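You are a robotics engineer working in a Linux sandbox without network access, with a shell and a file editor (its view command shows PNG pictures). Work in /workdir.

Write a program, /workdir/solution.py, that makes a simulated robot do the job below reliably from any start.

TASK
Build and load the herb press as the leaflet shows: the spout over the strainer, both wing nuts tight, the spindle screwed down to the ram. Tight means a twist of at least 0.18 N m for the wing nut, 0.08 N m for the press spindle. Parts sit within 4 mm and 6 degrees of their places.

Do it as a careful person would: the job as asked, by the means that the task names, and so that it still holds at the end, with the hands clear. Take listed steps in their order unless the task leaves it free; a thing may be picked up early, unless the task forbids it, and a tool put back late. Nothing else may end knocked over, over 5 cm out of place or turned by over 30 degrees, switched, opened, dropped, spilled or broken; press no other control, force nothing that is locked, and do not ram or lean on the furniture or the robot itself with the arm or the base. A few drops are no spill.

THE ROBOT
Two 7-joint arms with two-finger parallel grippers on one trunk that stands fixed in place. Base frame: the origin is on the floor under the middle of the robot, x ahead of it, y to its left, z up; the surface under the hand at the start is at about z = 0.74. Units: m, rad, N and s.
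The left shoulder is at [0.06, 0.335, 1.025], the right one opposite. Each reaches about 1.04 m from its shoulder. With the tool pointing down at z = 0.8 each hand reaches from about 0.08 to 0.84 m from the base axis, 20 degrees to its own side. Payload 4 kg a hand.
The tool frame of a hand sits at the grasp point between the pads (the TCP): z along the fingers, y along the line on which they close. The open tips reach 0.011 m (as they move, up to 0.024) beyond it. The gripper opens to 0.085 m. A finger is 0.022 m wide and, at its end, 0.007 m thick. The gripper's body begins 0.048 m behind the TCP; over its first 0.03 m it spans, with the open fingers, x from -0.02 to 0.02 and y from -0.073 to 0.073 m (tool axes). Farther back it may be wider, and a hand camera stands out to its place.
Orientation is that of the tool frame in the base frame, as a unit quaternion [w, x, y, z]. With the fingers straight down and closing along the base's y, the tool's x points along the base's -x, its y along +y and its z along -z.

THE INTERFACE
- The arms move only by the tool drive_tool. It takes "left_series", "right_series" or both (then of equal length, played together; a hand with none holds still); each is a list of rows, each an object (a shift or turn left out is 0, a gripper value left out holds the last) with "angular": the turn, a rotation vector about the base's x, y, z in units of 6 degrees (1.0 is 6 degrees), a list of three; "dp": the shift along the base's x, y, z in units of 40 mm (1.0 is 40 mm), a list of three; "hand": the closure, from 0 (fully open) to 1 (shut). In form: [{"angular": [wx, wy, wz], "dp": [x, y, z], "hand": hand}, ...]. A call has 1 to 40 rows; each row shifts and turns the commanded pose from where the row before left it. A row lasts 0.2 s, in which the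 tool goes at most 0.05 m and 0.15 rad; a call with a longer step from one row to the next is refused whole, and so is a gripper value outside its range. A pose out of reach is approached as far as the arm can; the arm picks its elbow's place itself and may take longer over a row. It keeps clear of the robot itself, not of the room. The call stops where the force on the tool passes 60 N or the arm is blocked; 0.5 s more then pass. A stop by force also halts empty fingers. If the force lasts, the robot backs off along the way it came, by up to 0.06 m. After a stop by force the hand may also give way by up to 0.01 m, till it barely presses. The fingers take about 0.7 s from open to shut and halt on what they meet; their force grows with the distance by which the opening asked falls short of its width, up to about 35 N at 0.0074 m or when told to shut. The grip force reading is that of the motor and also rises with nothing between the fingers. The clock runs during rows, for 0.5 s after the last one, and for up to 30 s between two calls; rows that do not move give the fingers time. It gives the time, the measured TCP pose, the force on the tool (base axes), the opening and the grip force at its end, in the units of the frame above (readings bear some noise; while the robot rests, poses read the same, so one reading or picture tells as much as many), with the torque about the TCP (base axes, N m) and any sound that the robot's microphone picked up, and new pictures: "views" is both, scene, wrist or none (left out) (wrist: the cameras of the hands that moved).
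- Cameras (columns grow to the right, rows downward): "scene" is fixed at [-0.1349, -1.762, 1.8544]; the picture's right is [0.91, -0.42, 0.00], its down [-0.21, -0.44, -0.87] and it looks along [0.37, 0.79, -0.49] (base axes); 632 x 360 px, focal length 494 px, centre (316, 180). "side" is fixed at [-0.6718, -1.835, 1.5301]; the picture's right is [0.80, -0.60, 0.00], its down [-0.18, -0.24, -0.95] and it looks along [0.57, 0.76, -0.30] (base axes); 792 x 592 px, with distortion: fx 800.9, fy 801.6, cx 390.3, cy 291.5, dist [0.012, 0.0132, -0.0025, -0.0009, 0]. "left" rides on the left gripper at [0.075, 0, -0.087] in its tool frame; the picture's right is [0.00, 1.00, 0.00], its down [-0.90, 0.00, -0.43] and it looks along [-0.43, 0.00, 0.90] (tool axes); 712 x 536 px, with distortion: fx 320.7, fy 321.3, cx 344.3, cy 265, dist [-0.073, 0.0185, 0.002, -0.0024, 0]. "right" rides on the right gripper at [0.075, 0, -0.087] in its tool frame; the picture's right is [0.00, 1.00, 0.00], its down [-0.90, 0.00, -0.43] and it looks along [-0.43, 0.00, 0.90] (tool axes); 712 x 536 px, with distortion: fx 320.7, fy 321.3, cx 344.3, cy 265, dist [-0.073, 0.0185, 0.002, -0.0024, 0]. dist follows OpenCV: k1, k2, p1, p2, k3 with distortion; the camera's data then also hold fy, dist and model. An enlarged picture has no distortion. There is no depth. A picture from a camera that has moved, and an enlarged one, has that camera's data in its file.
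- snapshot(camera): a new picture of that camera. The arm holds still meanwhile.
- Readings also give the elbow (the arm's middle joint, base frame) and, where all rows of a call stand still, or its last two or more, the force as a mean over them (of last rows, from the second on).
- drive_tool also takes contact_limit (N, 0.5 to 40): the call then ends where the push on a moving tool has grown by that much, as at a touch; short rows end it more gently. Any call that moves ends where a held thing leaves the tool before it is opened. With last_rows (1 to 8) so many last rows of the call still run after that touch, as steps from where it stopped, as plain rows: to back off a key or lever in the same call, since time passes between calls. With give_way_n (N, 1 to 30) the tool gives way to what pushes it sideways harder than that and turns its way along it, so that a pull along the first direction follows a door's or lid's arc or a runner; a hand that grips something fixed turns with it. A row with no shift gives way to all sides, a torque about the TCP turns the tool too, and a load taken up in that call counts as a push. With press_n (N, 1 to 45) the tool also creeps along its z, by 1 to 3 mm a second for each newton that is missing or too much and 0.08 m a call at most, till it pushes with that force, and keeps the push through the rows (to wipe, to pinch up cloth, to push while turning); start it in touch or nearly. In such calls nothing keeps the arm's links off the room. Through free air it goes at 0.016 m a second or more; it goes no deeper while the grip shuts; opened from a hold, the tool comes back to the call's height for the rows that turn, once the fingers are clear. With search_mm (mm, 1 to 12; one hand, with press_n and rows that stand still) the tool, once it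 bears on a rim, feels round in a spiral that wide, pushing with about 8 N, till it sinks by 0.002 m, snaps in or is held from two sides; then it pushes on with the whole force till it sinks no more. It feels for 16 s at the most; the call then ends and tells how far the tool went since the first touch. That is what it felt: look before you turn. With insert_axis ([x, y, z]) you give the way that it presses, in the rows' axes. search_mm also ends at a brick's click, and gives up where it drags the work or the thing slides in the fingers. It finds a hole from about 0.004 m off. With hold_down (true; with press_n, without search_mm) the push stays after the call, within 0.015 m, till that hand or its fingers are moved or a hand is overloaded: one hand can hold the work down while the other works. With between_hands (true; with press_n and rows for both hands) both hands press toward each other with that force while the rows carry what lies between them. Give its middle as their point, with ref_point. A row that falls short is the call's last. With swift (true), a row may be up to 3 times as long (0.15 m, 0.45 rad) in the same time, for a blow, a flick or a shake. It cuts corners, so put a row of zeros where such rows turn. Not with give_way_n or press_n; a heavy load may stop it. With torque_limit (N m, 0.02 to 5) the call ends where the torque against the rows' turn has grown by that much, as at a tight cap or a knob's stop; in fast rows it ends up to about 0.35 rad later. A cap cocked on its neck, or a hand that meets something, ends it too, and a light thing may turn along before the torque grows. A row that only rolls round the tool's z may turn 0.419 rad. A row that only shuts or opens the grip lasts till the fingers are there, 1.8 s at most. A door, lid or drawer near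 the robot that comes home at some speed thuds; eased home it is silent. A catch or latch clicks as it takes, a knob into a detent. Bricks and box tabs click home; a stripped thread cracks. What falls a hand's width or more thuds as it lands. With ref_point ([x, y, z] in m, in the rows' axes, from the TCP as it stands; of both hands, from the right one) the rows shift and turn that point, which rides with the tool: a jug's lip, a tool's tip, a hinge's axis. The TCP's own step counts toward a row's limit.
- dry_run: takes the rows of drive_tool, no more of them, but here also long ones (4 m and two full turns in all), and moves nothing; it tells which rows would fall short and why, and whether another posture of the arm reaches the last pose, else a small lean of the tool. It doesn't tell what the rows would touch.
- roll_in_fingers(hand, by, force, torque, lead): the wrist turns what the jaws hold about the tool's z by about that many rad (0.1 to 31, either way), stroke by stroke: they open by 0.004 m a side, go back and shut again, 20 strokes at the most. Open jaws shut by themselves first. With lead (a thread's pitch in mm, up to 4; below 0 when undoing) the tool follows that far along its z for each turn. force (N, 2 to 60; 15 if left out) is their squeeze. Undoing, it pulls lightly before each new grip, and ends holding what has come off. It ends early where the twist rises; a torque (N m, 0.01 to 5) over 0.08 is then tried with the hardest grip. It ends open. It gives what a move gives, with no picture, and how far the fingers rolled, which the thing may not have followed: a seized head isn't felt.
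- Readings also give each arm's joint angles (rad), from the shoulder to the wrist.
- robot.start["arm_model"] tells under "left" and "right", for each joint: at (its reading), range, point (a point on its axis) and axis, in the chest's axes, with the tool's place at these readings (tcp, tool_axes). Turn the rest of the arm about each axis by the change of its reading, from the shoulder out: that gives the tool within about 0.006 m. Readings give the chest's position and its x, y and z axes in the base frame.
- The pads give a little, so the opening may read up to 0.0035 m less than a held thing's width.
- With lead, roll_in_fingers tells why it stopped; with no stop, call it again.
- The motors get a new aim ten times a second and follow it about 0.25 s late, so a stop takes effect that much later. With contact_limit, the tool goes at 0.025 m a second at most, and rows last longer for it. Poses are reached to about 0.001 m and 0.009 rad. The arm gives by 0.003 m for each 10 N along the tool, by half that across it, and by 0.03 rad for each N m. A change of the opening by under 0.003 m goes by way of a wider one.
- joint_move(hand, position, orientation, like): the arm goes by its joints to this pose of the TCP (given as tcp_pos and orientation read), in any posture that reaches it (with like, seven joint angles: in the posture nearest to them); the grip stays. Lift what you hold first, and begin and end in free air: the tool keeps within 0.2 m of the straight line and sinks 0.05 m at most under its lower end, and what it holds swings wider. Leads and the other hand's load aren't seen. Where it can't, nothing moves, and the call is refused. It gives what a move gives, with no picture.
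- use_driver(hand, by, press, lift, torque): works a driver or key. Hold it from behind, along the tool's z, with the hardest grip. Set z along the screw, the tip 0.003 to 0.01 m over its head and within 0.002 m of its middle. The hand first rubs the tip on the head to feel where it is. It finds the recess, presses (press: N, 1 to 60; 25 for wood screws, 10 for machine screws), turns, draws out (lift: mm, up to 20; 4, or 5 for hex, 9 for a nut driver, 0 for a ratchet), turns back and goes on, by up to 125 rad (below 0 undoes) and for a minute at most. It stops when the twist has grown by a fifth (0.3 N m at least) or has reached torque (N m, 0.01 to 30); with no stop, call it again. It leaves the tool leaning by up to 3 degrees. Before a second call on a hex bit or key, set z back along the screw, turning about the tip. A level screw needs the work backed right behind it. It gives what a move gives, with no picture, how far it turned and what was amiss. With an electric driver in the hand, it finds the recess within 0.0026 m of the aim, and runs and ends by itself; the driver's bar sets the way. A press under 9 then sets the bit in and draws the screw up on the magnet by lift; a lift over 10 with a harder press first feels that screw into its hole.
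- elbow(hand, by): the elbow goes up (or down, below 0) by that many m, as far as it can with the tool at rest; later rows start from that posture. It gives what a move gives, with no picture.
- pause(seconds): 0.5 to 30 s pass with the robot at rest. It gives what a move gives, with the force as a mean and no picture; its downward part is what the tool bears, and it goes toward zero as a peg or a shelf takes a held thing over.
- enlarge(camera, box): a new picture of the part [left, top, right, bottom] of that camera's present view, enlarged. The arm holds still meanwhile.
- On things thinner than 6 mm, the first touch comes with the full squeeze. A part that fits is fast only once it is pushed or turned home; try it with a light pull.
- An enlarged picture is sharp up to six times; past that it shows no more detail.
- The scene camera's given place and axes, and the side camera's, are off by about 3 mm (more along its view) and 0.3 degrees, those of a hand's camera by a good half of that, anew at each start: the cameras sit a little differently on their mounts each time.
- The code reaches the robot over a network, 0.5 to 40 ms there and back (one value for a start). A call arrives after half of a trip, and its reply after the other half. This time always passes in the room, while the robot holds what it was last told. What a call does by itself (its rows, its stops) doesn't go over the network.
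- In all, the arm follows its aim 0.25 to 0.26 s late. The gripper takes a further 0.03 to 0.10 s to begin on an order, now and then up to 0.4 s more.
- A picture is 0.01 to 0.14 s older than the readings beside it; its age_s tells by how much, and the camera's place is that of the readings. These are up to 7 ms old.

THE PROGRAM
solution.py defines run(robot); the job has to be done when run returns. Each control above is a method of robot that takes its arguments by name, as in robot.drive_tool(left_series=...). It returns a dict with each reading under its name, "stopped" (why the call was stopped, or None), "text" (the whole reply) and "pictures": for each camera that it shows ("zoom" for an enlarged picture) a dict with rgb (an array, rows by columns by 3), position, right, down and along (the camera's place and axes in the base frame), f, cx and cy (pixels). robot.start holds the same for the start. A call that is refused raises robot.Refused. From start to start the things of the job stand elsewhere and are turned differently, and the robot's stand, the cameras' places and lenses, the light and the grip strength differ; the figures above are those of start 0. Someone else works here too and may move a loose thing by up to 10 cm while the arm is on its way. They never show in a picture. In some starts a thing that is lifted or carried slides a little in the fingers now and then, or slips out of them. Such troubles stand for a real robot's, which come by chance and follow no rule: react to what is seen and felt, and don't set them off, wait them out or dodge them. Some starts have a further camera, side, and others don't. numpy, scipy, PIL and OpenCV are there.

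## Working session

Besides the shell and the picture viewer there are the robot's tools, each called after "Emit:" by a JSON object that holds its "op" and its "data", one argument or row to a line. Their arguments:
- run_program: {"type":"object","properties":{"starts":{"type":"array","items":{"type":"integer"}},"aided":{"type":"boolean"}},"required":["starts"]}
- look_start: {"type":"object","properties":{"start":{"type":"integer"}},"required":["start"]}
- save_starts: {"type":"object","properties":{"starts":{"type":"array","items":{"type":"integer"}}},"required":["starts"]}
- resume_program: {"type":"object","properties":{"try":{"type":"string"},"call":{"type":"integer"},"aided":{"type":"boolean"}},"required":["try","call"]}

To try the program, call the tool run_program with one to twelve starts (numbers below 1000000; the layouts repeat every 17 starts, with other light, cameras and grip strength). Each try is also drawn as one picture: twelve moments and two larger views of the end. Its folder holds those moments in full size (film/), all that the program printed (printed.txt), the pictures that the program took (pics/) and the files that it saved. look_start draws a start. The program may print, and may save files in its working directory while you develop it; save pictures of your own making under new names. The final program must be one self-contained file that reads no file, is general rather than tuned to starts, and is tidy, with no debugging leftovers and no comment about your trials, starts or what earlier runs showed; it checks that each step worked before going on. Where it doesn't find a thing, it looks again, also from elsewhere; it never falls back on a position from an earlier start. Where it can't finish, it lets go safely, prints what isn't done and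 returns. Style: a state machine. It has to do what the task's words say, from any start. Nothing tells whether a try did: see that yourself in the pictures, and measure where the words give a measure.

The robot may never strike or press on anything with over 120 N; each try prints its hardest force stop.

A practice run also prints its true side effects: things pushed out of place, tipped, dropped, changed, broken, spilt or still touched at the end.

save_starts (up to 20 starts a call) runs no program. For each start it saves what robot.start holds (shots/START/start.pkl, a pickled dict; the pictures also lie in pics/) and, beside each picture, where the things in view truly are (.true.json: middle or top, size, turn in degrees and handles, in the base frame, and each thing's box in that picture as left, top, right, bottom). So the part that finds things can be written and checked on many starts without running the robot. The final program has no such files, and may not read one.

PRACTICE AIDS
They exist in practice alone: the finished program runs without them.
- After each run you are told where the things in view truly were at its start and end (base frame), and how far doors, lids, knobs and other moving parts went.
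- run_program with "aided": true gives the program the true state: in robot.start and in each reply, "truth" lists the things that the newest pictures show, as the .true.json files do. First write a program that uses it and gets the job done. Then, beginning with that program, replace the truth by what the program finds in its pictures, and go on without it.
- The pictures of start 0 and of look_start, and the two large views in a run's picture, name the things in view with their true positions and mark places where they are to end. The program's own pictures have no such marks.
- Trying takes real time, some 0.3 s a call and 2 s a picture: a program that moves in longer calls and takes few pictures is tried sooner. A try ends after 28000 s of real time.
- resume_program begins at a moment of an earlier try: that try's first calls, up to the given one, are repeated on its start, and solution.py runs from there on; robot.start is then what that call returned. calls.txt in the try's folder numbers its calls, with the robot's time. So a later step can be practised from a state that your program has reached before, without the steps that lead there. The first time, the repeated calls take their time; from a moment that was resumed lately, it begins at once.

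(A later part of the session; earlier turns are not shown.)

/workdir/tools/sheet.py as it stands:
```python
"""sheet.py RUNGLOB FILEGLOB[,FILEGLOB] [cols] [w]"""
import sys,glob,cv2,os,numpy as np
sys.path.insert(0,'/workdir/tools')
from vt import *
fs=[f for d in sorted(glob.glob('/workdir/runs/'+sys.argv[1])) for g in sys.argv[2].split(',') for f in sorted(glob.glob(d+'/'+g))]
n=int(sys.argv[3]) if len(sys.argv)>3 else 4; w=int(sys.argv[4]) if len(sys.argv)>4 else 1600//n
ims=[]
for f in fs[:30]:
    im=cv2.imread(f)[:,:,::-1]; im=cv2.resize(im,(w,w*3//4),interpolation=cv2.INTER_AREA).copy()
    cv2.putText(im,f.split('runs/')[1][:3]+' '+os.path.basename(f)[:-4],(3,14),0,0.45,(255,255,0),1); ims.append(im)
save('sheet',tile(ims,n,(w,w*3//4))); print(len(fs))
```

```bash
cd /workdir; sed -n 1,420p src/70_job.py
```

```text
# ---------------------------------------------------------------- the job

class State(Enum):
    SURVEY = auto()
    FIND = auto()
    CHOOSE = auto()
    APPROACH = auto()
    GRASP = auto()
    CARRY = auto()
    SET_DOWN = auto()
    ALIGN = auto()
    INSERT = auto()
    START_THREAD = auto()
    REGRIP = auto()
    SCREW = auto()
    TIGHTEN = auto()
    CHECK = auto()
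    AIM_SPOUT = auto()
    RECOVER = auto()
    FINISH = auto()


# Where the hands stand to look over the table: x, the lean outward in degrees, and y of the left and the right hand.
STATIONS = ((0.40, 0, 0.14, -0.44), (0.40, 0, 0.44, -0.14), (0.62, 10, 0.44, -0.14), (0.62, 10, 0.14, -0.44))
OTHER_STATIONS = ((0.32, -8, 0.30, -0.30), (0.52, 4, 0.52, -0.02), (0.70, 16, 0.30, -0.30), (0.52, 4, 0.02, -0.52))
SEARCH_ORDER = (TEAL_TRAY, CREAM_TRAY, LEAFLET, PAN, BEAM, DISC, SPINDLE, BAG, STRAINER, CUP, BASKET, RAM, COLLAR, NUT)
# Parts of a hand camera's picture that leave out the gripper's body.
MIDDLE, WIDE = (110, 0, 602, 370), (57, 0, 655, 450)
DETOUR = 20
MOST_SETBACKS, MOST_APPROACHES, MOST_SPOUT_LOOKS = 12, 20, 4


class Job:
    """The state machine. Each state is a method that gives the next state."""

    def __init__(self, robot):
        self.robot = robot
        self.arms = [Arm(robot, "left"), Arm(robot, "right")]
        self.steps = leaflet_steps()
        self.pan_step = next(step for step in self.steps if step.kind is PAN)
        self.things, self.table, self.frame = [], None, None
        self.arm = self.step = self.thing = self.grip = self.taking = self.place = None
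        self.direct, self.holding, self.setbacks, self.approaches = True, False, 0, 0
        self.turned = self.idle_twist = None
        self.grips_tried, self.spout_true, self.spout_looks = [], False, 0

    def run(self, state=State.SURVEY):
        while state:
            checkpoint(self, state)  # dev
            try:
                state = getattr(self, state.name.lower())()
            except (Setback, self.robot.Refused) as setback:
                print(f"{state.name.lower()}: {setback}")
                self.setbacks += 1
                state = State.RECOVER if self.setbacks < MOST_SETBACKS else State.FINISH

    # What is known about the table

    def others(self, *but):
        return [(thing.kind.shape, thing.pose) for thing in self.things if thing not in but]

    def loose(self, kind):
        return [thing for thing in self.things if thing.kind is kind and not thing.seated]

    def missing(self, kind):
        return kind.count - sum(thing.kind is kind for thing in self.things)

    def seat(self, step):
        """Where a step's part belongs."""
        seat = self.frame.pose @ flat(np.array([*step.spot, step.height]) * MM)
        for thing in self.things:
            if thing.seated and thing.kind is step.guide:
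                seat.p[:2] = thing.pose.p[:2]
        return seat

    def seats(self, step):
        """All the poses in which a step's part may meet its seat."""
        return alike(self.seat(step), 0 if step.pitch else step.kind.fold)

    def move_frame(self, pose):
        change = pose @ self.frame.pose.inverse()
        for thing in self.things:
            if thing.seated or thing is self.frame:
                thing.pose = change @ thing.pose

    def take_stock(self, views, region=WHOLE_TABLE):
        """Search the views for all that is missing."""
        for kind in filter(self.missing, SEARCH_ORDER):
            for merit, pose in search(kind, views, self.others(), self.table, region, self.missing(kind)):
                note("found", kind.name, merit, pose.p, round(pose.yaw / DEG), round(angle_between(pose.axis, EZ) / DEG))  # dev
                self.things.append(Thing(kind, pose, [view for view in views if view.inside(view.project(pose.p))]))

    def search_near(self, thing, views):
        """Look for a thing round where it was; tells whether it was found."""
        but = [other for other in self.things if other is thing or thing is self.frame and other.seated]
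        region = (thing.pose.p[:2] - 0.14, thing.pose.p[:2] + 0.14)
        for merit, pose in search(thing.kind, views, self.others(*but), self.table, region):
            note("found again", thing.kind.name, merit, pose.p, (pose.p - thing.pose.p) / MM)  # dev
            if thing is self.frame:
                self.move_frame(pose)
            thing.pose, thing.views = pose, list(views)
            return True
        return False

    def review(self, view):
        """Follow the things in a wide picture that are no longer where they were."""
        for thing in self.things:
            if not thing.seated and not (self.holding and thing is self.thing):
                shape, others = thing.kind.shape, self.others(thing)
                merit, sight = quality(shape, thing.pose, [view], others)
                in_view = sight > 0.9 and view.inside(view.project(thing.pose(shape.skin(0.02)))).mean() > 0.8
                if in_view and merit < 0.4 * thing.kind.least and agreement(shape, thing.pose, [view], others) < 0.3:
                    note("poor", thing.kind.name, merit, sight)  # dev
                    self.search_near(thing, [view])

    def track(self, kind, views, near):
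        """Look closely wherever the views may show a loose thing of this kind; tells whether there is one."""
        shape, others = kind.shape, self.others()
        standing = [np.r_[pose(shape.coat.mean(0))[:2], pose.p[2]] for _, pose in search(kind, views, others, self.table)]
        for spot in chain(standing, islice(colour_spots(kind, views, others, self.table, near), 6)):
            close = self.look_round(spot + 0.015 * EZ, shape.radius + 0.025)
            merit, pose = search_fallen(kind, spot, close, others)
            note("track", kind.name, spot, merit, pose(shape.middle), "tilt", tilt_of(pose) / DEG)  # dev
            show("track", close[-1], kind, pose, others, close=close, wide=views, spot=spot, table=self.table, near=near)  # dev
            if merit > 0.7 * kind.least and agreement(shape, pose, close, others) > 0.25:
                self.things.append(Thing(kind, fit_resting(kind, pose, close, others), close))
                return True
        return False

    def sight(self, thing):
        """Fit a loose thing to a new close picture; tells whether it is there."""
        kind, others = thing.kind, self.others(thing)
        view = self.arm.look(thing.middle, kind.shape.radius + 0.015)
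        merit, anew = settle(kind, thing.pose, [view], others, 2.5, 4)
        views = thing.views + [view]
        pose = fit_resting(kind, thing.pose, views, others)
        unmoved = agreement(kind.shape, pose, [view], others)
        note("sight", kind.name, merit, (anew.p - thing.pose.p) / MM, unmoved, agreement(kind.shape, anew, [view], others))  # dev
        if merit < 0.6 * kind.least and unmoved < 0.4:
            show("missed", view, kind, anew, others)  # dev
            return False
        if unmoved < 0.7 * agreement(kind.shape, anew, [view], others):
            views, pose = [view], fit_resting(kind, anew, [view], others)
        thing.views, thing.pose = views, pose
        note("   at", thing.pose.p, "yaw %.1f" % (thing.pose.yaw / DEG), "tilt", angle_between(thing.pose.axis, EZ) / DEG, "views", len(thing.views), quality(kind.shape, thing.pose, [view], others)[0])  # dev
        show("sight", view, kind, thing.pose, others)  # dev
        return True

    def sight_frame(self):
        """Fit the frame to a new picture."""
        view, others = self.arm.look(self.frame.middle - 0.03 * EZ, 0.13), self.others(self.frame)
        pose = refine(FRAME.shape, self.frame.pose, [view], others, freedom((4, 4, 0), (0, 0, 2)))
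        merit = quality(FRAME.shape, pose, [view], others)[0]
        note("frame", merit, (pose.p - self.frame.pose.p) / MM, (pose.yaw - self.frame.pose.yaw) / DEG)  # dev
        show("frame", view, FRAME, pose, others)  # dev
        if merit > FRAME.least:
            self.move_frame(pose)
        elif self.search_near(self.frame, [view, self.arm.look()]):
            raise Setback("the press frame has moved")

    def sight_load(self):
        """Fit the held thing to a new picture: it may sit a little off in the fingers, or have slid."""
        arm, thing = self.arm, self.thing
        self.check_hold()
        view, others = arm.look(thing.middle, thing.kind.shape.radius + 0.012), self.others(thing)
        expected = view.tool @ self.grip.pose.inverse()
        merit, thing.pose = fit_held(thing.kind, expected, view, others)
        if thing.kind is PAN:
            thing.pose = follow_spout(thing.pose, view, others, 8) or thing.pose
        note("load", merit, (thing.pose.p - expected.p) @ view.tool.R / MM, rotvec(thing.pose.R @ expected.R.T) @ view.tool.R / DEG)  # dev
        show("load", view, thing.kind, thing.pose, others, expected=expected)  # dev
        self.grip = Grip(thing.pose.inverse() @ view.tool, self.grip.width)

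    def close_fingers(self):
        width = self.grip.width
        self.arm.set_gap(width - 10 * MM)
        if abs(self.arm.gap - width) > min(4 * MM, width / 2):
            raise Setback(f"the fingers did not close on the {self.thing.kind.name} as expected")
        self.holding = True

    def has_hold(self):
        return self.holding and self.arm.gap > max(self.grip.width - 5 * MM, self.grip.width / 2)

    def check_hold(self):
        self.thing.pose = self.arm.tool @ self.grip.pose.inverse()
        if not self.has_hold():
            raise Setback(f"the {self.thing.kind.name} has left the fingers")

    # Moving about

    def look_over_table(self, stations):
        views = []
        for arm in self.arms if self.arm else ():
            self.park(arm)
        for x, lean, *ys in stations:
            goals = [Pose((x, y, 1.09), rot(-EY * lean * DEG) @ DOWN) for y in ys]
            series = [arm.rows(arm.sweep(arm.tool, goal)) for arm, goal in zip(self.arms, goals)]
            length = max(map(len, series)) + 2
            left, right = ([Arm.opening(OPEN)] + rows + [{}] * (length - len(rows)) for rows in series)
            for first in range(0, length + 1, 40):
                reply = self.robot.drive_tool(left_series=left[first:first + 40], right_series=right[first:first + 40])
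                if any([arm.read(reply) for arm in self.arms]):
                    raise Setback(f"the arms were stopped: {reply['stopped']}")
            note("both", *[(a.tool.p, a.joints) for a in self.arms])  # dev
            views += [arm.look(box=MIDDLE) for arm in self.arms]
        return views

    def look_round(self, spot, radius=None):
        """Two pictures of a spot from either side, wide ones or of what lies within the radius."""
        point, views = np.array([np.clip(spot[0], 0.35, 0.68), np.clip(spot[1], -0.5, 0.5), 1.04]), []
        self.use(min(self.arms, key=lambda arm: arm.strain(arm.rolled(point, 0)) + 2 * (arm is not self.arm)))
        arm = self.arm
        for roll in sorted((1.5, -1.5), key=lambda roll: abs(roll - arm.joints[6])):
            tool = arm.rolled(point, roll)
            self.travel(arm, tool.shifted(0.05 * tool.R[:, 0]), OPEN)
            views.append(arm.look(spot, radius) if radius else arm.look(box=WIDE))
        return views

    def travel(self, arm, goal, gap=None):
        """Take a hand, with what it holds, over everything to the goal."""
        loaded = self.holding and arm is self.arm
        if arm.fell_short or arm.joints[5] < 0 and not loaded:
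            arm.straighten()
        points = thin(hand_points(max(arm.gap, gap or 0)), 1600)
        if loaded:
            points = np.vstack([points, self.grip.pose.local(self.thing.kind.shape.skin(6 * MM))])
        goal = arm.within_reach(goal)
        least = (min if loaded else max)(arm.tool.p[2], goal.p[2])
        arm.follow(route(arm, goal, points, self.others(*[self.thing] * loaded), least), gap)
        arm.go(goal, 4 * MM)

    def park(self, arm):
        goal = arm.rolled((0.41, 0.53 * arm.side, 1.06), 1.5)
        if np.linalg.norm(arm.tool.p - goal.p) > 0.02:
            self.travel(arm, goal)

    def use(self, arm):
        self.arm = arm
        self.park(self.arms[arm is self.arms[0]])

    def let_go(self):
        """Open the fingers a little and draw them up clear of the thing."""
        self.arm.set_gap(self.grip.width + 9 * MM)
        self.holding = False
        self.arm.rise(max(self.thing.top + 0.055 - self.arm.tool.p[2], 0.03))

    def lower(self, force):
        """Lower the held part until it bears; gives how far it stayed above its place."""
        arm, goal = self.arm, self.place @ self.grip.pose
        touched = arm.feel(EZ * (goal.p[2] - 14 * MM - arm.tool.p[2]), force)
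        self.check_hold()
        if not touched:
            raise Setback(f"the {self.thing.kind.name} meets nothing where it should rest")
        note("lowered", (arm.tool.p - goal.p) / MM)  # dev
        return arm.tool.p[2] - goal.p[2]

    # Planning

    def plan(self, steps, things):
        """Pick the step, part, arm and grip that are easiest together. A grip that keeps failing costs more."""
        def cost_of(option):
            step, thing, arm, grip = option
            others = self.others(thing)
            taking, way = plan_taking(arm, thing, grip, others)
            if taking == math.inf:
                return taking
            placing = plan_placing(arm, grip, self.seats(step), others, step)[0]
            ways[option] = way, placing < DETOUR
            return taking + min(placing, DETOUR)

        kind, ways = things[0].kind, {}
        options = [(grip.cost + 3 * (self.grips_tried.count(grip) // 2) + 0.3 * (arm is not self.arm),
                    (step, thing, arm, grip))
                   for step, thing, arm in product(steps, things, self.arms)
                   for grip in grips(kind) + (righting_grips(kind) if thing.fallen else [])]
        cost, option = cheapest(options, cost_of)
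        if option is None:
            self.things = [thing for thing in self.things if thing not in things]
            self.thing = None
            raise Setback(f"there is no way to take hold of the {kind.name}")
        self.step, self.thing, arm, self.grip = option
        self.taking, self.direct = ways[option]
        note("plan", arm.hand, "cost", cost, "grip", self.grip.cost, self.grip.width, "direct", self.direct, "open", self.taking[1], "yaw", self.taking[0].yaw / DEG, "lean", angle_between(self.taking[0].axis, -EZ) / DEG)  # dev
        self.use(arm)

    def free_place(self):
        """A clear place that the hand reaches and from which the part can be taken well to its seat."""
        kind, others, seat = self.thing.kind, self.others(self.thing), self.seat(self.step)
        ease = {arm: arm.strain(arm.rolled(seat.p + 0.03 * EZ, 0)) for arm in self.arms}
        options = []
        for cost, spot in free_spots(kind.shape, self.table, others):
            retaking = min(ease[arm] + arm.strain(arm.rolled(spot + 0.03 * EZ, 0)) for arm in self.arms)
            leaving = self.arm.strain(self.arm.rolled(spot + 0.03 * EZ, 0))
            options.append((cost + retaking + leaving + 3 * np.linalg.norm(spot - seat.p), flat(spot)))
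        options.sort(key=lambda entry: entry[0])
        stance, skin, plans = righting(kind, self.grip.pose, self.grip.width), kind.shape.skin(6 * MM), []
        for cost, spot in options[:60:5] + options[60::40]:
            places = [pose @ stance for pose in alike(spot, 0)]
            clear = [place for place in places if clearance(place(skin) + MM * EZ, others) > 5 * MM]
            plans.append((cost, *plan_placing(self.arm, self.grip, clear, others)))
        place = min(plans, key=lambda plan: plan[0] + plan[1], default=[None])[-1]
        if place is None:
            raise Setback(f"there is no free place to set the {self.thing.kind.name} down")
        return place

    def over_part(self, gap):
        """The planned grasp, raised until the fingertips are this far over the part."""
        tool = self.taking[0]
        return tool.shifted(EZ * max(self.thing.top + gap + 0.024 - tool.p[2], 0.01))

    def over_place(self, gap):
        """The tool's pose with the held part this far over where it first meets its place."""
        return (self.place @ self.grip.pose).shifted(EZ * (gap + self.direct * self.step.entry * MM))

    def aim_at_seat(self):
        """Aim the held part at its seat, turned as little as may be; tells whether the hand can take it there."""
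        held, step = upright(self.thing.pose), self.step
        self.place = Pose(self.seat(step).p, held.R)
        if step.kind.fold and not step.pitch:
            self.place = min(self.seats(step), key=lambda seat: abs(wrap(seat.yaw - held.yaw)))
        return plan_placing(self.arm, self.grip, [self.place], self.others(self.thing), step)[0] < math.inf

    # The states

    def survey(self):
        """Look over the whole table, set the cameras true on the frame, and find everything."""
        for arm in self.arms:
            if arm.joints[1] < 0 or arm.joints[2] > 0.5:
                arm.straighten()
        views = self.look_over_table(OTHER_STATIONS if self.setbacks % 2 else STATIONS)
        for arm in self.arms:
            arm.wood = wood_tone([view for view in views if view.arm is arm])
        self.table = table_outline(views)
        found = search(FRAME, views, [], self.table)
        if not found:
            raise Setback("the press frame is not to be seen")
        frame = Thing(FRAME, found[0][1])
        self.things, fits = [frame], []
        for arm in self.arms:
            self.use(arm)
            for roll in (2.1, 0, -2.1):
                self.travel(arm, arm.rolled((*frame.pose.p[:2], 0.99), roll))
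                views.append(arm.look(frame.middle - 0.03 * EZ, 0.13))
            own = [view for view in views if view.arm is arm]
            fits.append(calibrate(arm, FRAME.shape, frame.pose, own, []))
            if agreement(FRAME.shape, fits[-1], own, []) < 0.5 - 0.08 * self.setbacks:
                raise Setback(f"the {arm.hand} camera's pictures do not fit together")
            note("calibrated", fits[-1].p, fits[-1].yaw / DEG, arm.mount_error.p / MM, rotvec(arm.mount_error.R) / DEG, arm.mount.p)  # dev
        frame.pose, self.frame = mean_pose(fits), frame
        self.take_stock(views)
        if any(map(self.missing, PARTS)):
            self.take_stock(self.look_over_table(STATIONS if self.setbacks % 2 else OTHER_STATIONS))
        return State.CHOOSE

    def find(self):
        """Look for the part that the step needs: round the way that it has gone, or else over the whole table."""
        kind, lost, way = self.step.kind, self.thing, []
        self.thing, self.spout_true = None, False
        if lost in self.loose(kind):
            self.things.remove(lost)
            way = np.linspace(lost.pose.p, self.taking[0].p, 5)
            views = self.look_round(way[0])
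            if np.linalg.norm((way[-1] - way[0])[:2]) > 0.1:
                views += self.look_round(way[-1])
        else:
            views = self.look_over_table(STATIONS if self.setbacks % 2 else OTHER_STATIONS)
        for view in views:
            self.review(view)
        if not self.track(kind, views, way):
            raise Setback(f"the {kind.name} is not to be seen")
        return State.CHOOSE

    def choose(self):
        """Take up the leaflet's next step."""
        to_do = [step for step in self.steps if not step.thing]
        if not to_do:
            return State.FINISH
        self.step, kind = to_do[0], to_do[0].kind
        if not self.loose(kind):
            return State.FIND
        if self.pan_step.thing and not self.spout_true and self.spout_looks < MOST_SPOUT_LOOKS:
            return State.AIM_SPOUT
        self.plan([step for step in to_do if step.kind is kind], self.loose(kind))
        return State.APPROACH

    def approach(self):
        """Go over the part and see that it, and what is round it, is still there."""
        arm, was = self.arm, self.thing.pose
        self.approaches += 1
        if self.approaches > MOST_APPROACHES:
            return State.FINISH
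        self.travel(arm, self.over_part(0.06), self.taking[1])
        self.review(arm.look())
        if not self.sight(self.thing):
            return State.FIND
        self.plan([self.step], [self.thing])
        if np.linalg.norm(self.thing.pose.p - was.p) > 0.015 or arm is not self.arm:
            return State.APPROACH
        return State.GRASP

    def grasp(self):
        """Take a last close look, feel down round the part and close the fingers on it."""
        arm, thing = self.arm, self.thing
        was, (tool, opening) = thing.pose, self.taking
        self.travel(arm, self.over_part(0.012), opening)
        if not self.sight(thing):
            return State.FIND
        if np.linalg.norm(thing.pose.p - was.p) > 4 * MM:
            return State.APPROACH
        tool = thing.pose @ was.inverse() @ tool
        arm.go(arm.within_reach(tool.shifted(EZ * (arm.tool.p[2] - tool.p[2])), FARTHEST), 1 * MM)
        self.grips_tried.append(self.grip)
        deepest = tool.shifted(-self.grip.deeper * EZ)
        touched = arm.drive(arm.rows([deepest], 3.5 * MM), contact_limit=4)
        if not touched and arm.tool.p[2] > deepest.p[2] + 0.6 * MM:
            arm.feel(EZ * (deepest.p[2] - arm.tool.p[2]), 3)
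        if arm.tool.p[2] > tool.p[2] + 2.5 * MM:
            raise Setback(f"the fingers met something on their way down to the {thing.kind.name}")
```

```bash
cd /workdir; sed -n 420,645p src/70_job.py
```

```text
            raise Setback(f"the fingers met something on their way down to the {thing.kind.name}")
        self.close_fingers()
        off = tool.local(arm.tool.p) * [1, 0, 1]
        self.grip, thing.views = Grip(self.grip.pose @ Pose(off), self.grip.width), []
        return State.CARRY

    def carry(self):
        """Take the part over its seat or, where this grip will not do there, over a free place for a new one."""
        if self.direct:
            others = self.others(self.thing)
            cost, self.place = plan_placing(self.arm, self.grip, self.seats(self.step), others, self.step)
            self.direct = cost < 2 * DETOUR
            note("aim", cost)  # dev
        if not self.direct:
            self.place = self.free_place()
        note("carry", self.direct, self.place.p, "tool yaw", (self.place @ self.grip.pose).yaw / DEG)  # dev
        self.travel(self.arm, self.over_place(0.02))
        return State.ALIGN if self.direct else State.SET_DOWN

    def set_down(self):
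        self.sight_load()
        self.arm.go(self.over_place(8 * MM), 1.5 * MM)
        if self.lower(3) > 4 * MM:
            raise Setback(f"something lies where the {self.thing.kind.name} was to be set down")
        self.let_go()
        self.thing.pose = Pose([*self.thing.pose.p[:2], self.place.p[2]], upright(self.thing.pose).R)
        return State.FIND if tilt_of(self.place) > 3 * DEG else State.CHOOSE

    def align(self):
        """Measure the frame and the held part, and bring the part just over its seat."""
        arm = self.arm
        self.check_hold()
        self.sight_frame()
        for close in (False, True, True):
            self.sight_load()
            if not self.aim_at_seat():
                raise Setback(f"the {self.thing.kind.name} sits badly in the fingers")
            goal = self.over_place(3 * MM)
            there = close and np.linalg.norm(goal.p - arm.tool.p) < 2.5 * MM
            arm.go(goal, 0.4 * MM if there else 1.5 * MM)
            if there:
                break
        return State.START_THREAD if self.step.pitch else State.INSERT

    def insert(self):
        """Lower the part onto its seat. Where it catches on a rim, aim anew, and then feel for the way in."""
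        arm, step = self.arm, self.step
        goal, snug = self.place @ self.grip.pose, np.clip(0.3 * step.entry, 2.5, 6) * MM
        short = self.lower(4)
        for _ in range(2):
            if short > snug and np.linalg.norm((goal.p - arm.tool.p)[:2]) > 0.7 * MM:
                arm.go(goal.shifted((short + 2 * MM) * EZ), 0.4 * MM)
                short = self.lower(4)
        if short > snug and step.entry > 1:
            self.spout_true = False
            arm.drive([{}] * 5, press_n=8, search_mm=3, insert_axis=[0, 0, -1])
            self.check_hold()
            short = self.thing.pose.p[2] - self.place.p[2]
            note("searched", (self.thing.pose.p - self.place.p) / MM)  # dev
        if short > snug + 1.5 * MM:
            raise Setback(f"the {step.kind.name} does not go home")
        off_middle = (self.frame.pose(np.array([*step.spot, 0]) * MM) - self.thing.pose.p) * [1, 1, 0]
        if step.guide and np.linalg.norm(off_middle) > 1.5 * MM:
            arm.feel(0.7 * off_middle, 5, 0.5 * MM)
            note("centred", off_middle / MM)  # dev
        self.let_go()
        return State.CHECK

    def start_thread(self):
        """Set the part on its thread, turn it in under a light push, and try it with a light pull."""
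        arm, step = self.arm, self.step
        self.lower(3)
        angle = min(arm.spin_left(-1), first_stroke(arm.tool))
        height = arm.tool.p[2]  # dev
        turns = np.linspace(0, angle, 2 + int(angle / 0.14))[1:]
        arm.drive(arm.rows([arm.steady.turned(-EZ * turn, self.thing.pose.p) for turn in turns]),
                  press_n=3, insert_axis=[0, 0, -1], torque_limit=0.2)
        note("sank", (height - arm.tool.p[2]) / MM, "of", angle / 2 / math.pi * step.pitch)  # dev
        self.check_hold()
        if arm.pull(8 * MM, 4):
            raise Setback(f"the thread of the {step.kind.name} has not caught")
        self.turned = angle
        return State.REGRIP

    def screwed(self):
        """How far the part has gone down its thread, by the turns that it was given."""
        return min(self.turned / (2 * math.pi) * self.step.pitch, self.step.travel) * MM

    def regrip(self):
        """Open, turn the hand back, and take the part again, straight and in the middle."""
        arm, kind = self.arm, self.step.kind
        spare, tips, _ = THREAD_HOLDS[kind]
        arm.set_gap(self.grip.width + spare * MM)
        height = self.place.p[2] - self.screwed() + tips * MM + fingertip(self.grip.width)
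        arm.go(Pose([*self.place.p[:2], height], swing(arm.tool.axis, -EZ) @ arm.tool.R), 0.8 * MM)
        if arm.spin(math.pi if kind is NUT else arm.spin_left(1), 0.39):
            raise Setback(f"the fingers met something as they went back round the {kind.name}")
        self.idle_twist = arm.moment[2]
        self.close_fingers()
        return State.SCREW

    def turn(self, angle, step, **options):
        """Turn the held part clockwise along its thread; gives the reason where that was stopped."""
        arm, yaw = self.arm, self.arm.tool.yaw
        stopped = arm.spin(-angle, step, self.step.pitch * MM, **options)
        self.turned += (yaw - arm.tool.yaw + 0.3) % (2 * math.pi) - 0.3
        self.thing.pose = flat(self.place.p - self.screwed() * EZ, arm.tool.yaw)
        return stopped

    def screw(self):
        """One stroke of the wrist: brisk while the thread's end is far, slow near it."""
        arm, step = self.arm, self.step
        far = (step.travel / step.pitch - 0.6) * 2 * math.pi - self.turned
        if far < -8 * math.pi:
            raise Setback(f"the {step.kind.name} turns without end")
        stopped = far > 0.3 and self.turn(min(far, arm.spin_left(-1)), 0.35, torque_limit=0.15)
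        if not stopped and arm.spin_left(-1) > 0.3:
            stopped = self.turn(arm.spin_left(-1), 0.1, torque_limit=0.12)
        note("turns", self.turned / 2 / math.pi, "F", arm.force, "M", arm.moment[2] - self.idle_twist, stopped)  # dev
        return State.TIGHTEN if stopped else State.REGRIP

    def tighten(self):
        """Take up the play in the fingers, then go on in small steps until the twist is well over what counts."""
        arm, twist = self.arm, self.step.twist
        if self.turn(max(min(1, arm.spin_left(-1)), 0.04), 0.04, torque_limit=twist):
            for _ in range(10):
                self.turn(0.06 / self.step.pitch, 0.1)
                note("twist", self.turned / 2 / math.pi, arm.moment[2] - self.idle_twist, arm.force)  # dev
                if arm.moment[2] - self.idle_twist > twist:
                    self.let_go()
                    return State.CHECK
        return State.SCREW if arm.spin_left(-1) > 0.3 else State.REGRIP

    def check(self):
        """See that the part sits where it belongs, if need be from a second side."""
        arm, thing, step = self.arm, self.thing, self.step
        kind, others = thing.kind, self.others(thing)
        seat = Pose(self.seat(step).p - step.travel * MM * EZ, upright(thing.pose).R if step.pitch else self.place.R)
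        for least in (kind.least, 0.7 * kind.least):
            view = arm.look(seat(kind.shape.middle), kind.shape.radius + 0.015)
            merit, pose = fit_seated(kind, seat, view, others, range(-30, 31, 10) if step.pitch else (0,))
            note("check", merit, (pose.p - seat.p) / MM, angle_between(pose.axis, EZ) / DEG, wrap(pose.yaw - self.frame.pose.yaw) / DEG)  # dev
            show("check", view, thing.kind, pose, others, expected=seat)  # dev
            if merit > least and np.linalg.norm(pose.p - seat.p) < 3.5 * MM and tilt_of(pose) < 5 * DEG:
                thing.pose, thing.seated, step.thing = pose, True, thing
                self.turned, self.grips_tried = None, []
                self.setbacks = self.approaches = self.spout_looks = 0
                self.spout_true = self.spout_true and kind is not RAM
                print(f"the {kind.name} is in place")
                return State.CHOOSE
            self.travel(arm, arm.rolled(seat.p + 0.14 * EZ, -math.copysign(1, arm.roll(arm.tool))))
        raise Setback(f"the {kind.name} is not seen in its place")

    def aim_spout(self):
        """See that the spout points over the strainer. If the pan has turned, take it by the spout and turn it back."""
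        pan, seat = self.pan_step.thing, self.seat(self.pan_step)
        others = self.others(pan)
        self.spout_looks += 1
        options = [(grip.cost + 2 * self.grips_tried.count(grip) + 2 * (arm is not self.arm), (arm, grip))
                   for arm, grip in product(self.arms, grips(PAN, SPOUT_HOLDS))]
        cost, option = cheapest(options, lambda option: plan_taking(option[0], pan, option[1], others)[0])
        if cost == math.inf:
            raise Setback("there is no way to the spout")
        arm, grip = option
        opening = grip.width + 14 * MM
        self.use(arm)
        self.travel(arm, (pan.pose @ grip.pose).shifted(0.06 * EZ), opening)
        view = arm.look(pan.middle, PAN.shape.radius)
        pose = follow_spout(fit_seated(PAN, pan.pose, view, others)[1], view, others, 25)
        show("spout", view, PAN, pose or pan.pose, others)  # dev
        if pose is None:
            self.grips_tried.append(grip)
            raise Setback("the spout is not to be seen")
        pan.pose = flat([*pose.p[:2], seat.p[2]], pose.yaw)
        note("spout", arm.hand, cost, grip.cost, (pose.p - seat.p) / MM, wrap(pose.yaw - seat.yaw) / DEG)  # dev
        self.spout_true = abs(wrap(pose.yaw - seat.yaw)) < (1.5 + 0.5 * self.spout_looks) * DEG
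        if not self.spout_true:
            arm.go((pan.pose @ grip.pose).shifted(0.018 * EZ), 1 * MM)
            if not arm.feel(-0.018 * EZ, 3):
                arm.set_gap(grip.width - 2 * MM)
                arm.drive(arm.rows([(seat @ grip.pose).shifted(EZ * (arm.tool.p - seat(grip.pose.p)))], 1 * MM),
                          contact_limit=8)
                arm.set_gap(opening)
            arm.rise(0.04)
        return State.CHOOSE

    def recover(self):
        """Get the hand clear after a setback, and go on from what it now holds."""
        if not self.frame:
            return State.SURVEY
        if not self.thing or self.thing.seated:
            return State.CHOOSE
        if self.turned is not None:
            return State.REGRIP
        if self.has_hold():
            if self.arm.pull(max(self.over_place(0.02).p[2] - self.arm.tool.p[2], 0.01), 9):
                self.direct = self.direct and (self.setbacks % 3 != 0 or self.thing.kind is SPINDLE)
                return State.CARRY
            self.check_hold()
            self.let_go()
            return State.CHECK
        over_seat = self.holding and np.linalg.norm((self.arm.tool.p - self.seat(self.step).p)[:2]) < 0.06
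        self.holding = False
        if self.arm.gap < self.taking[1]:
            self.arm.set_gap(self.taking[1])
        self.arm.rise(0.06)
        return State.CHECK if over_seat and self.direct and not self.step.pitch else State.FIND

    def finish(self):
        """Let go, take the hands away and say what is left undone."""
        with suppress(Setback, self.robot.Refused):
            if self.has_hold() and self.turned is None:
                self.arm.feel(-0.3 * EZ, 4, 4 * MM)
                self.check_hold()
            if self.holding:
                self.let_go()
            for arm in self.arms:
                self.park(arm)
        missing = [step.kind.name for step in self.steps if not step.thing]
        missing += ["spout over the strainer"] * (not self.spout_true)
        print("Not done: " + ", ".join(missing) if missing else "The press is built and loaded.")
        return None


def run(robot):
    Job(robot).run()
```

Emit:
{"op": "run_program", "data": {
  "starts": [53,56,55,36]
}}

```text
start 53: the program ran to its end; ended at 965 s after 456 calls; force stops 0; side effects: none; picture: runs/036_start53/film.png
truly, at the start (base frame, m): press frame middle [0.566, 0.053, 0.833], turned 143.0 degrees; oil cup middle [0.349, -0.002, 0.755], turned 174.0 degrees; brass strainer middle [0.36, 0.161, 0.749], turned -47.0 degrees; drip pan middle [0.489, 0.303, 0.757], turned -53.0 degrees; drain disc middle [0.415, 0.531, 0.745], turned -105.0 degrees; herb bag middle [0.388, 0.435, 0.757], turned -17.0 degrees; stave basket middle [0.366, -0.085, 0.767], turned 147.0 degrees; press ram middle [0.582, -0.203, 0.766], turned -121.0 degrees; press beam middle [0.459, -0.432, 0.75], turned -176.0 degrees; brass collar middle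 [0.37, 0.055, 0.744], turned -12.0 degrees; brass collar middle [0.688, -0.123, 0.744], turned -124.0 degrees; wing nut middle [0.423, -0.239, 0.755], turned 159.0 degrees; wing nut middle [0.31, -0.259, 0.75], turned 85.0 degrees; press spindle middle [0.47, -0.324, 0.784], turned 88.0 degrees; cream parts tray middle [0.495, -0.265, 0.76], turned -90.0 degrees; teal parts tray middle [0.494, 0.346, 0.746], turned -88.0 degrees
truly, at the end (base frame, m): press frame middle [0.566, 0.053, 0.833], turned 143.0 degrees; oil cup middle [0.6, 0.097, 0.767], turned 136.0 degrees; brass strainer middle [0.599, 0.098, 0.783], turned -24.0 degrees; drip pan middle [0.556, 0.04, 0.81], turned 143.0 degrees; drain disc middle [0.549, 0.03, 0.813], turned -127.0 degrees; herb bag middle [0.549, 0.031, 0.831], turned -25.0 degrees; stave basket middle [0.55, 0.029, 0.835], turned -157.0 degrees; press ram middle [0.551, 0.03, 0.865], turned -128.0 degrees; press beam middle [0.55, 0.031, 0.903], turned 143.0 degrees; brass collar middle [0.485, 0.079, 0.913], turned -19.0 degrees; brass collar middle [0.614, -0.017, 0.913], turned -130.0 degrees; wing nut middle [0.485, 0.078, 0.928], turned -151.0 degrees; wing nut middle [0.613, -0.018, 0.928], turned -94.0 degrees; press spindle middle [0.55, 0.031, 0.926], turned -173.0 degrees; teal parts tray middle [0.494, 0.346, 0.746], turned -88.0 degrees; green face cloth middle [0.679, -0.475, 0.771]
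the oil cup is in place
the strainer is in place
the drip pan is in place
the drain disc is in place
the herb bag is in place
carry: the left arm was stopped: stopped in row 7 (left hand): the held thing left the tool; the commanded pose is now the measured one
the stave basket is in place
the ram is in place
the beam is in place
the collar is in place
the collar is in place
the wing nut is in place
the wing nut is in place
the spindle is in place
The press is built and loaded.

start 56: the program ran to its end; ended at 889 s after 443 calls; force stops 0; side effects: none; picture: runs/036_start56/film.png
truly, at the start (base frame, m): press frame middle [0.577, 0.033, 0.833], turned 80.0 degrees; oil cup middle [0.594, 0.254, 0.76], turned 43.0 degrees; brass strainer middle [0.823, 0.03, 0.749], turned 20.0 degrees; drip pan middle [0.66, 0.381, 0.757], turned 78.0 degrees; drain disc middle [0.541, 0.363, 0.75], turned -86.0 degrees; herb bag middle [0.762, 0.14, 0.752], turned -5.0 degrees; stave basket middle [0.754, -0.148, 0.767], turned 118.0 degrees; press ram middle [0.493, -0.146, 0.761], turned -169.0 degrees; press beam middle [0.615, -0.472, 0.758], turned 132.0 degrees; brass collar middle [0.668, -0.122, 0.744], turned -54.0 degrees; brass collar middle [0.565, -0.277, 0.749], turned -46.0 degrees; wing nut middle [0.785, -0.03, 0.75], turned 6.0 degrees; wing nut middle [0.565, -0.137, 0.75], turned -116.0 degrees; press spindle middle [0.839, -0.209, 0.779], turned 91.0 degrees; cream parts tray middle [0.645, -0.315, 0.76], turned -90.0 degrees; teal parts tray middle [0.64, 0.315, 0.746], turned -86.0 degrees
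truly, at the end (base frame, m): press frame middle [0.577, 0.033, 0.833], turned 80.0 degrees; oil cup middle [0.63, 0.023, 0.767], turned 77.0 degrees; brass strainer middle [0.63, 0.023, 0.783], turned 24.0 degrees; drip pan middle [0.563, 0.036, 0.81], turned 81.0 degrees; drain disc middle [0.55, 0.037, 0.813], turned -80.0 degrees; herb bag middle [0.55, 0.038, 0.831], turned -44.0 degrees; stave basket middle [0.55, 0.037, 0.835], turned 49.0 degrees; press ram middle [0.55, 0.038, 0.865], turned -164.0 degrees; press beam middle [0.549, 0.038, 0.903], turned -100.0 degrees; brass collar middle [0.535, -0.04, 0.913], turned -50.0 degrees; brass collar middle [0.563, 0.116, 0.913], turned 4.0 degrees; wing nut middle [0.563, 0.117, 0.928], turned 82.0 degrees; wing nut middle [0.535, -0.041, 0.928], turned 8.0 degrees; press spindle middle [0.549, 0.038, 0.926], turned -146.0 degrees; teal parts tray middle [0.64, 0.315, 0.746], turned -86.0 degrees; cream parts tray middle [0.645, -0.315, 0.76], turned -90.0 degrees
the oil cup is in place
the strainer is in place
the drip pan is in place
the drain disc is in place
the herb bag is in place
the stave basket is in place
the ram is in place
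the beam is in place
the collar is in place
the collar is in place
the wing nut is in place
the wing nut is in place
the spindle is in place
The press is built and loaded.

start 55: the program ran to its end; ended at 968 s after 480 calls; force stops 0; side effects: none; picture: runs/036_start55/film.png
truly, at the start (base frame, m): press frame middle [0.538, 0.025, 0.833], turned 87.0 degrees; oil cup middle [0.416, 0.294, 0.76], turned 175.0 degrees; brass strainer middle [0.37, -0.065, 0.749], turned -2.0 degrees; drip pan middle [0.608, 0.316, 0.758], turned 11.0 degrees; drain disc middle [0.406, 0.385, 0.75], turned -33.0 degrees; herb bag middle [0.389, 0.059, 0.752], turned 117.0 degrees; stave basket middle [0.687, -0.282, 0.767], turned 39.0 degrees; press ram middle [0.679, -0.166, 0.761], turned -117.0 degrees; press beam middle [0.476, -0.225, 0.76], turned 77.0 degrees; brass collar middle [0.492, -0.414, 0.749], turned 59.0 degrees; brass collar middle [0.378, -0.379, 0.749], turned -14.0 degrees; wing nut middle [0.363, -0.123, 0.75], turned 17.0 degrees; wing nut middle [0.525, -0.474, 0.75], turned 14.0 degrees; press spindle middle [0.571, -0.234, 0.784], turned 41.0 degrees; teal parts tray middle [0.496, 0.3, 0.746], turned -98.0 degrees; cream parts tray middle [0.495, -0.315, 0.76], turned -90.0 degrees
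truly, at the end (base frame, m): press frame middle [0.538, 0.026, 0.833], turned 87.0 degrees; oil cup middle [0.593, 0.022, 0.767], turned -142.0 degrees; brass strainer middle [0.593, 0.022, 0.783], turned 71.0 degrees; drip pan middle [0.522, 0.026, 0.81], turned 88.0 degrees; drain disc middle [0.509, 0.026, 0.813], turned -35.0 degrees; herb bag middle [0.51, 0.025, 0.831], turned 114.0 degrees; stave basket middle [0.508, 0.026, 0.835], turned 6.0 degrees; press ram middle [0.509, 0.026, 0.865], turned -120.0 degrees; press beam middle [0.51, 0.026, 0.903], turned 87.0 degrees; brass collar middle [0.514, 0.106, 0.913], turned 57.0 degrees; brass collar middle [0.506, -0.053, 0.913], turned -17.0 degrees; wing nut middle [0.506, -0.053, 0.928], turned 1.0 degrees; wing nut middle [0.514, 0.107, 0.928], turned 176.0 degrees; press spindle middle [0.51, 0.026, 0.926], turned -93.0 degrees; cream parts tray middle [0.495, -0.315, 0.76], turned -90.0 degrees; green face cloth middle [0.68, -0.525, 0.771]
the oil cup is in place
the strainer is in place
the drip pan is in place
the drain disc is in place
the herb bag is in place
the stave basket is in place
the ram is in place
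the beam is in place
the collar is in place
the collar is in place
grasp: the fingers did not close on the wing nut as expected
the wing nut is in place
the wing nut is in place
the spindle is in place
The press is built and loaded.

start 36: the program ran to its end; ended at 864 s after 420 calls; force stops 0; side effects: none; picture: runs/036_start36/film.png
truly, at the start (base frame, m): press frame middle [0.566, 0.053, 0.833], turned 143.0 degrees; oil cup middle [0.349, -0.002, 0.755], turned 174.0 degrees; brass strainer middle [0.36, 0.161, 0.749], turned -47.0 degrees; drip pan middle [0.489, 0.303, 0.757], turned -53.0 degrees; drain disc middle [0.414, 0.531, 0.745], turned -105.0 degrees; herb bag middle [0.388, 0.435, 0.757], turned -17.0 degrees; stave basket middle [0.366, -0.085, 0.767], turned 147.0 degrees; press ram middle [0.582, -0.203, 0.766], turned -121.0 degrees; press beam middle [0.459, -0.432, 0.75], turned -176.0 degrees; brass collar middle [0.37, 0.055, 0.744], turned -12.0 degrees; brass collar middle [0.689, -0.123, 0.744], turned -124.0 degrees; wing nut middle [0.423, -0.239, 0.755], turned 159.0 degrees; wing nut middle [0.31, -0.259, 0.75], turned 85.0 degrees; press spindle middle [0.47, -0.324, 0.784], turned 88.0 degrees; cream parts tray middle [0.495, -0.265, 0.76], turned -90.0 degrees; teal parts tray middle [0.493, 0.346, 0.746], turned -88.0 degrees
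truly, at the end (base frame, m): press frame middle [0.566, 0.053, 0.833], turned 143.0 degrees; oil cup middle [0.598, 0.098, 0.767], turned 136.0 degrees; brass strainer middle [0.598, 0.097, 0.783], turned 66.0 degrees; drip pan middle [0.557, 0.041, 0.81], turned 142.0 degrees; drain disc middle [0.549, 0.03, 0.813], turned -127.0 degrees; herb bag middle [0.549, 0.029, 0.831], turned -24.0 degrees; stave basket middle [0.549, 0.03, 0.835], turned 124.0 degrees; press ram middle [0.549, 0.03, 0.865], turned -128.0 degrees; press beam middle [0.548, 0.031, 0.903], turned 143.0 degrees; brass collar middle [0.485, 0.079, 0.913], turned -6.0 degrees; brass collar middle [0.613, -0.018, 0.913], turned -116.0 degrees; wing nut middle [0.485, 0.079, 0.928], turned -172.0 degrees; wing nut middle [0.613, -0.017, 0.928], turned -79.0 degrees; press spindle middle [0.548, 0.031, 0.926], turned -157.0 degrees; teal parts tray middle [0.493, 0.346, 0.746], turned -88.0 degrees; green face cloth middle [0.68, -0.475, 0.771]
the oil cup is in place
the strainer is in place
the drip pan is in place
the drain disc is in place
the herb bag is in place
the stave basket is in place
the ram is in place
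the beam is in place
the collar is in place
the collar is in place
the wing nut is in place
the wing nut is in place
the spindle is in place
The press is built and loaded.
```

```bash
cd /workdir; for s in 53 56 55 36; do echo == $s; grep -E 'spout|centred|searched' runs/036_start$s/log.txt | cut -c1-160; done; python tools/sheet.py 'runs/036_start*' 'v*_spout_*.jpg' 4 380
```

```text
== 53
   spout 1e-06 0 -8 0
   spout 1e-06 0 -8 0
   spout 1 0.772 0.2 0.428
spout left 0.0111 0 [-1.35 0.44 -0.10] -0.27
centred [2.24 1.78 -0.00]
   spout 1 0.829 -0.2 0.417
spout left 0.0134 0 [-0.75 0.67 -0.18] -0.434
centred [1.68 1.02 -0.00]
centred [-0.48 1.64 -0.00]
   spout 1 0.79 -0.2 0.346
spout right 0.904 0 [-0.32 0.63 -0.00] -0.468
== 56
   spout 1 0.572 0 0.239
   spout 1 0.564 0 0.243
   spout 1 0.765 -0.2 0.385
spout left 0.0112 0 [0.39 0.72 -0.07] 0.265
centred [-1.99 -1.37 -0.00]
centred [0.28 1.68 -0.00]
   spout 1 0.777 -0.2 0.367
spout right 0.222 0 [0.71 0.62 -0.06] 0.242
== 55
centred [-1.73 0.49 -0.00]
   spout 1 0.414 0.4 0.262
   spout 1 0.495 0 0.268
   spout 1 0.524 0 0.266
   spout 1 0.698 0.2 0.322
spout left 0.0114 0 [-0.42 0.66 0.01] 1.37
centred [2.71 -0.23 -0.00]
   spout 1 0.729 0.2 0.352
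spout right 0.0393 0 [-0.25 0.70 0.04] 1.59
   spout 1 0.668 -0.2 0.279
spout right 2.03 0.498 [0.00 0.18 -0.10] 1.14
== 36
   spout 1e-06 0 -8 0
   spout 1e-06 0 -8 0
   spout 1 0.785 -0.2 0.427
spout left 0.0104 0 [0.36 -0.22 0.05] -1.18
centred [0.99 2.14 -0.00]
   spout 1 0.776 -0.2 0.361
spout right 0.899 0 [0.61 -0.03 -0.01] -1.49Traceback (most recent call last):
  File "/workdir/tools/sheet.py", line 11, in <module>
    save('sheet',tile(ims,n,(w,w*3//4))); print(len(fs))
                 ~~~~^^^^^^^^^^^^^^^^^^
  File "/workdir/tools/vt.py", line 5, in tile
    return np.vstack([np.hstack(ims[i:i+n]) for i in range(0,len(ims),n)])
           ~~~~~~~~~^^^^^^^^^^^^^^^^^^^^^^^^^^^^^^^^^^^^^^^^^^^^^^^^^^^^^^
    return _nx.concatenate(arrs, 0, dtype=dtype, casting=casting)
           ~~~~~~~~~~~~~~~^^^^^^^^^^^^^^^^^^^^^^^^^^^^^^^^^^^^^^^
ValueError: need at least one array to concatenate
```

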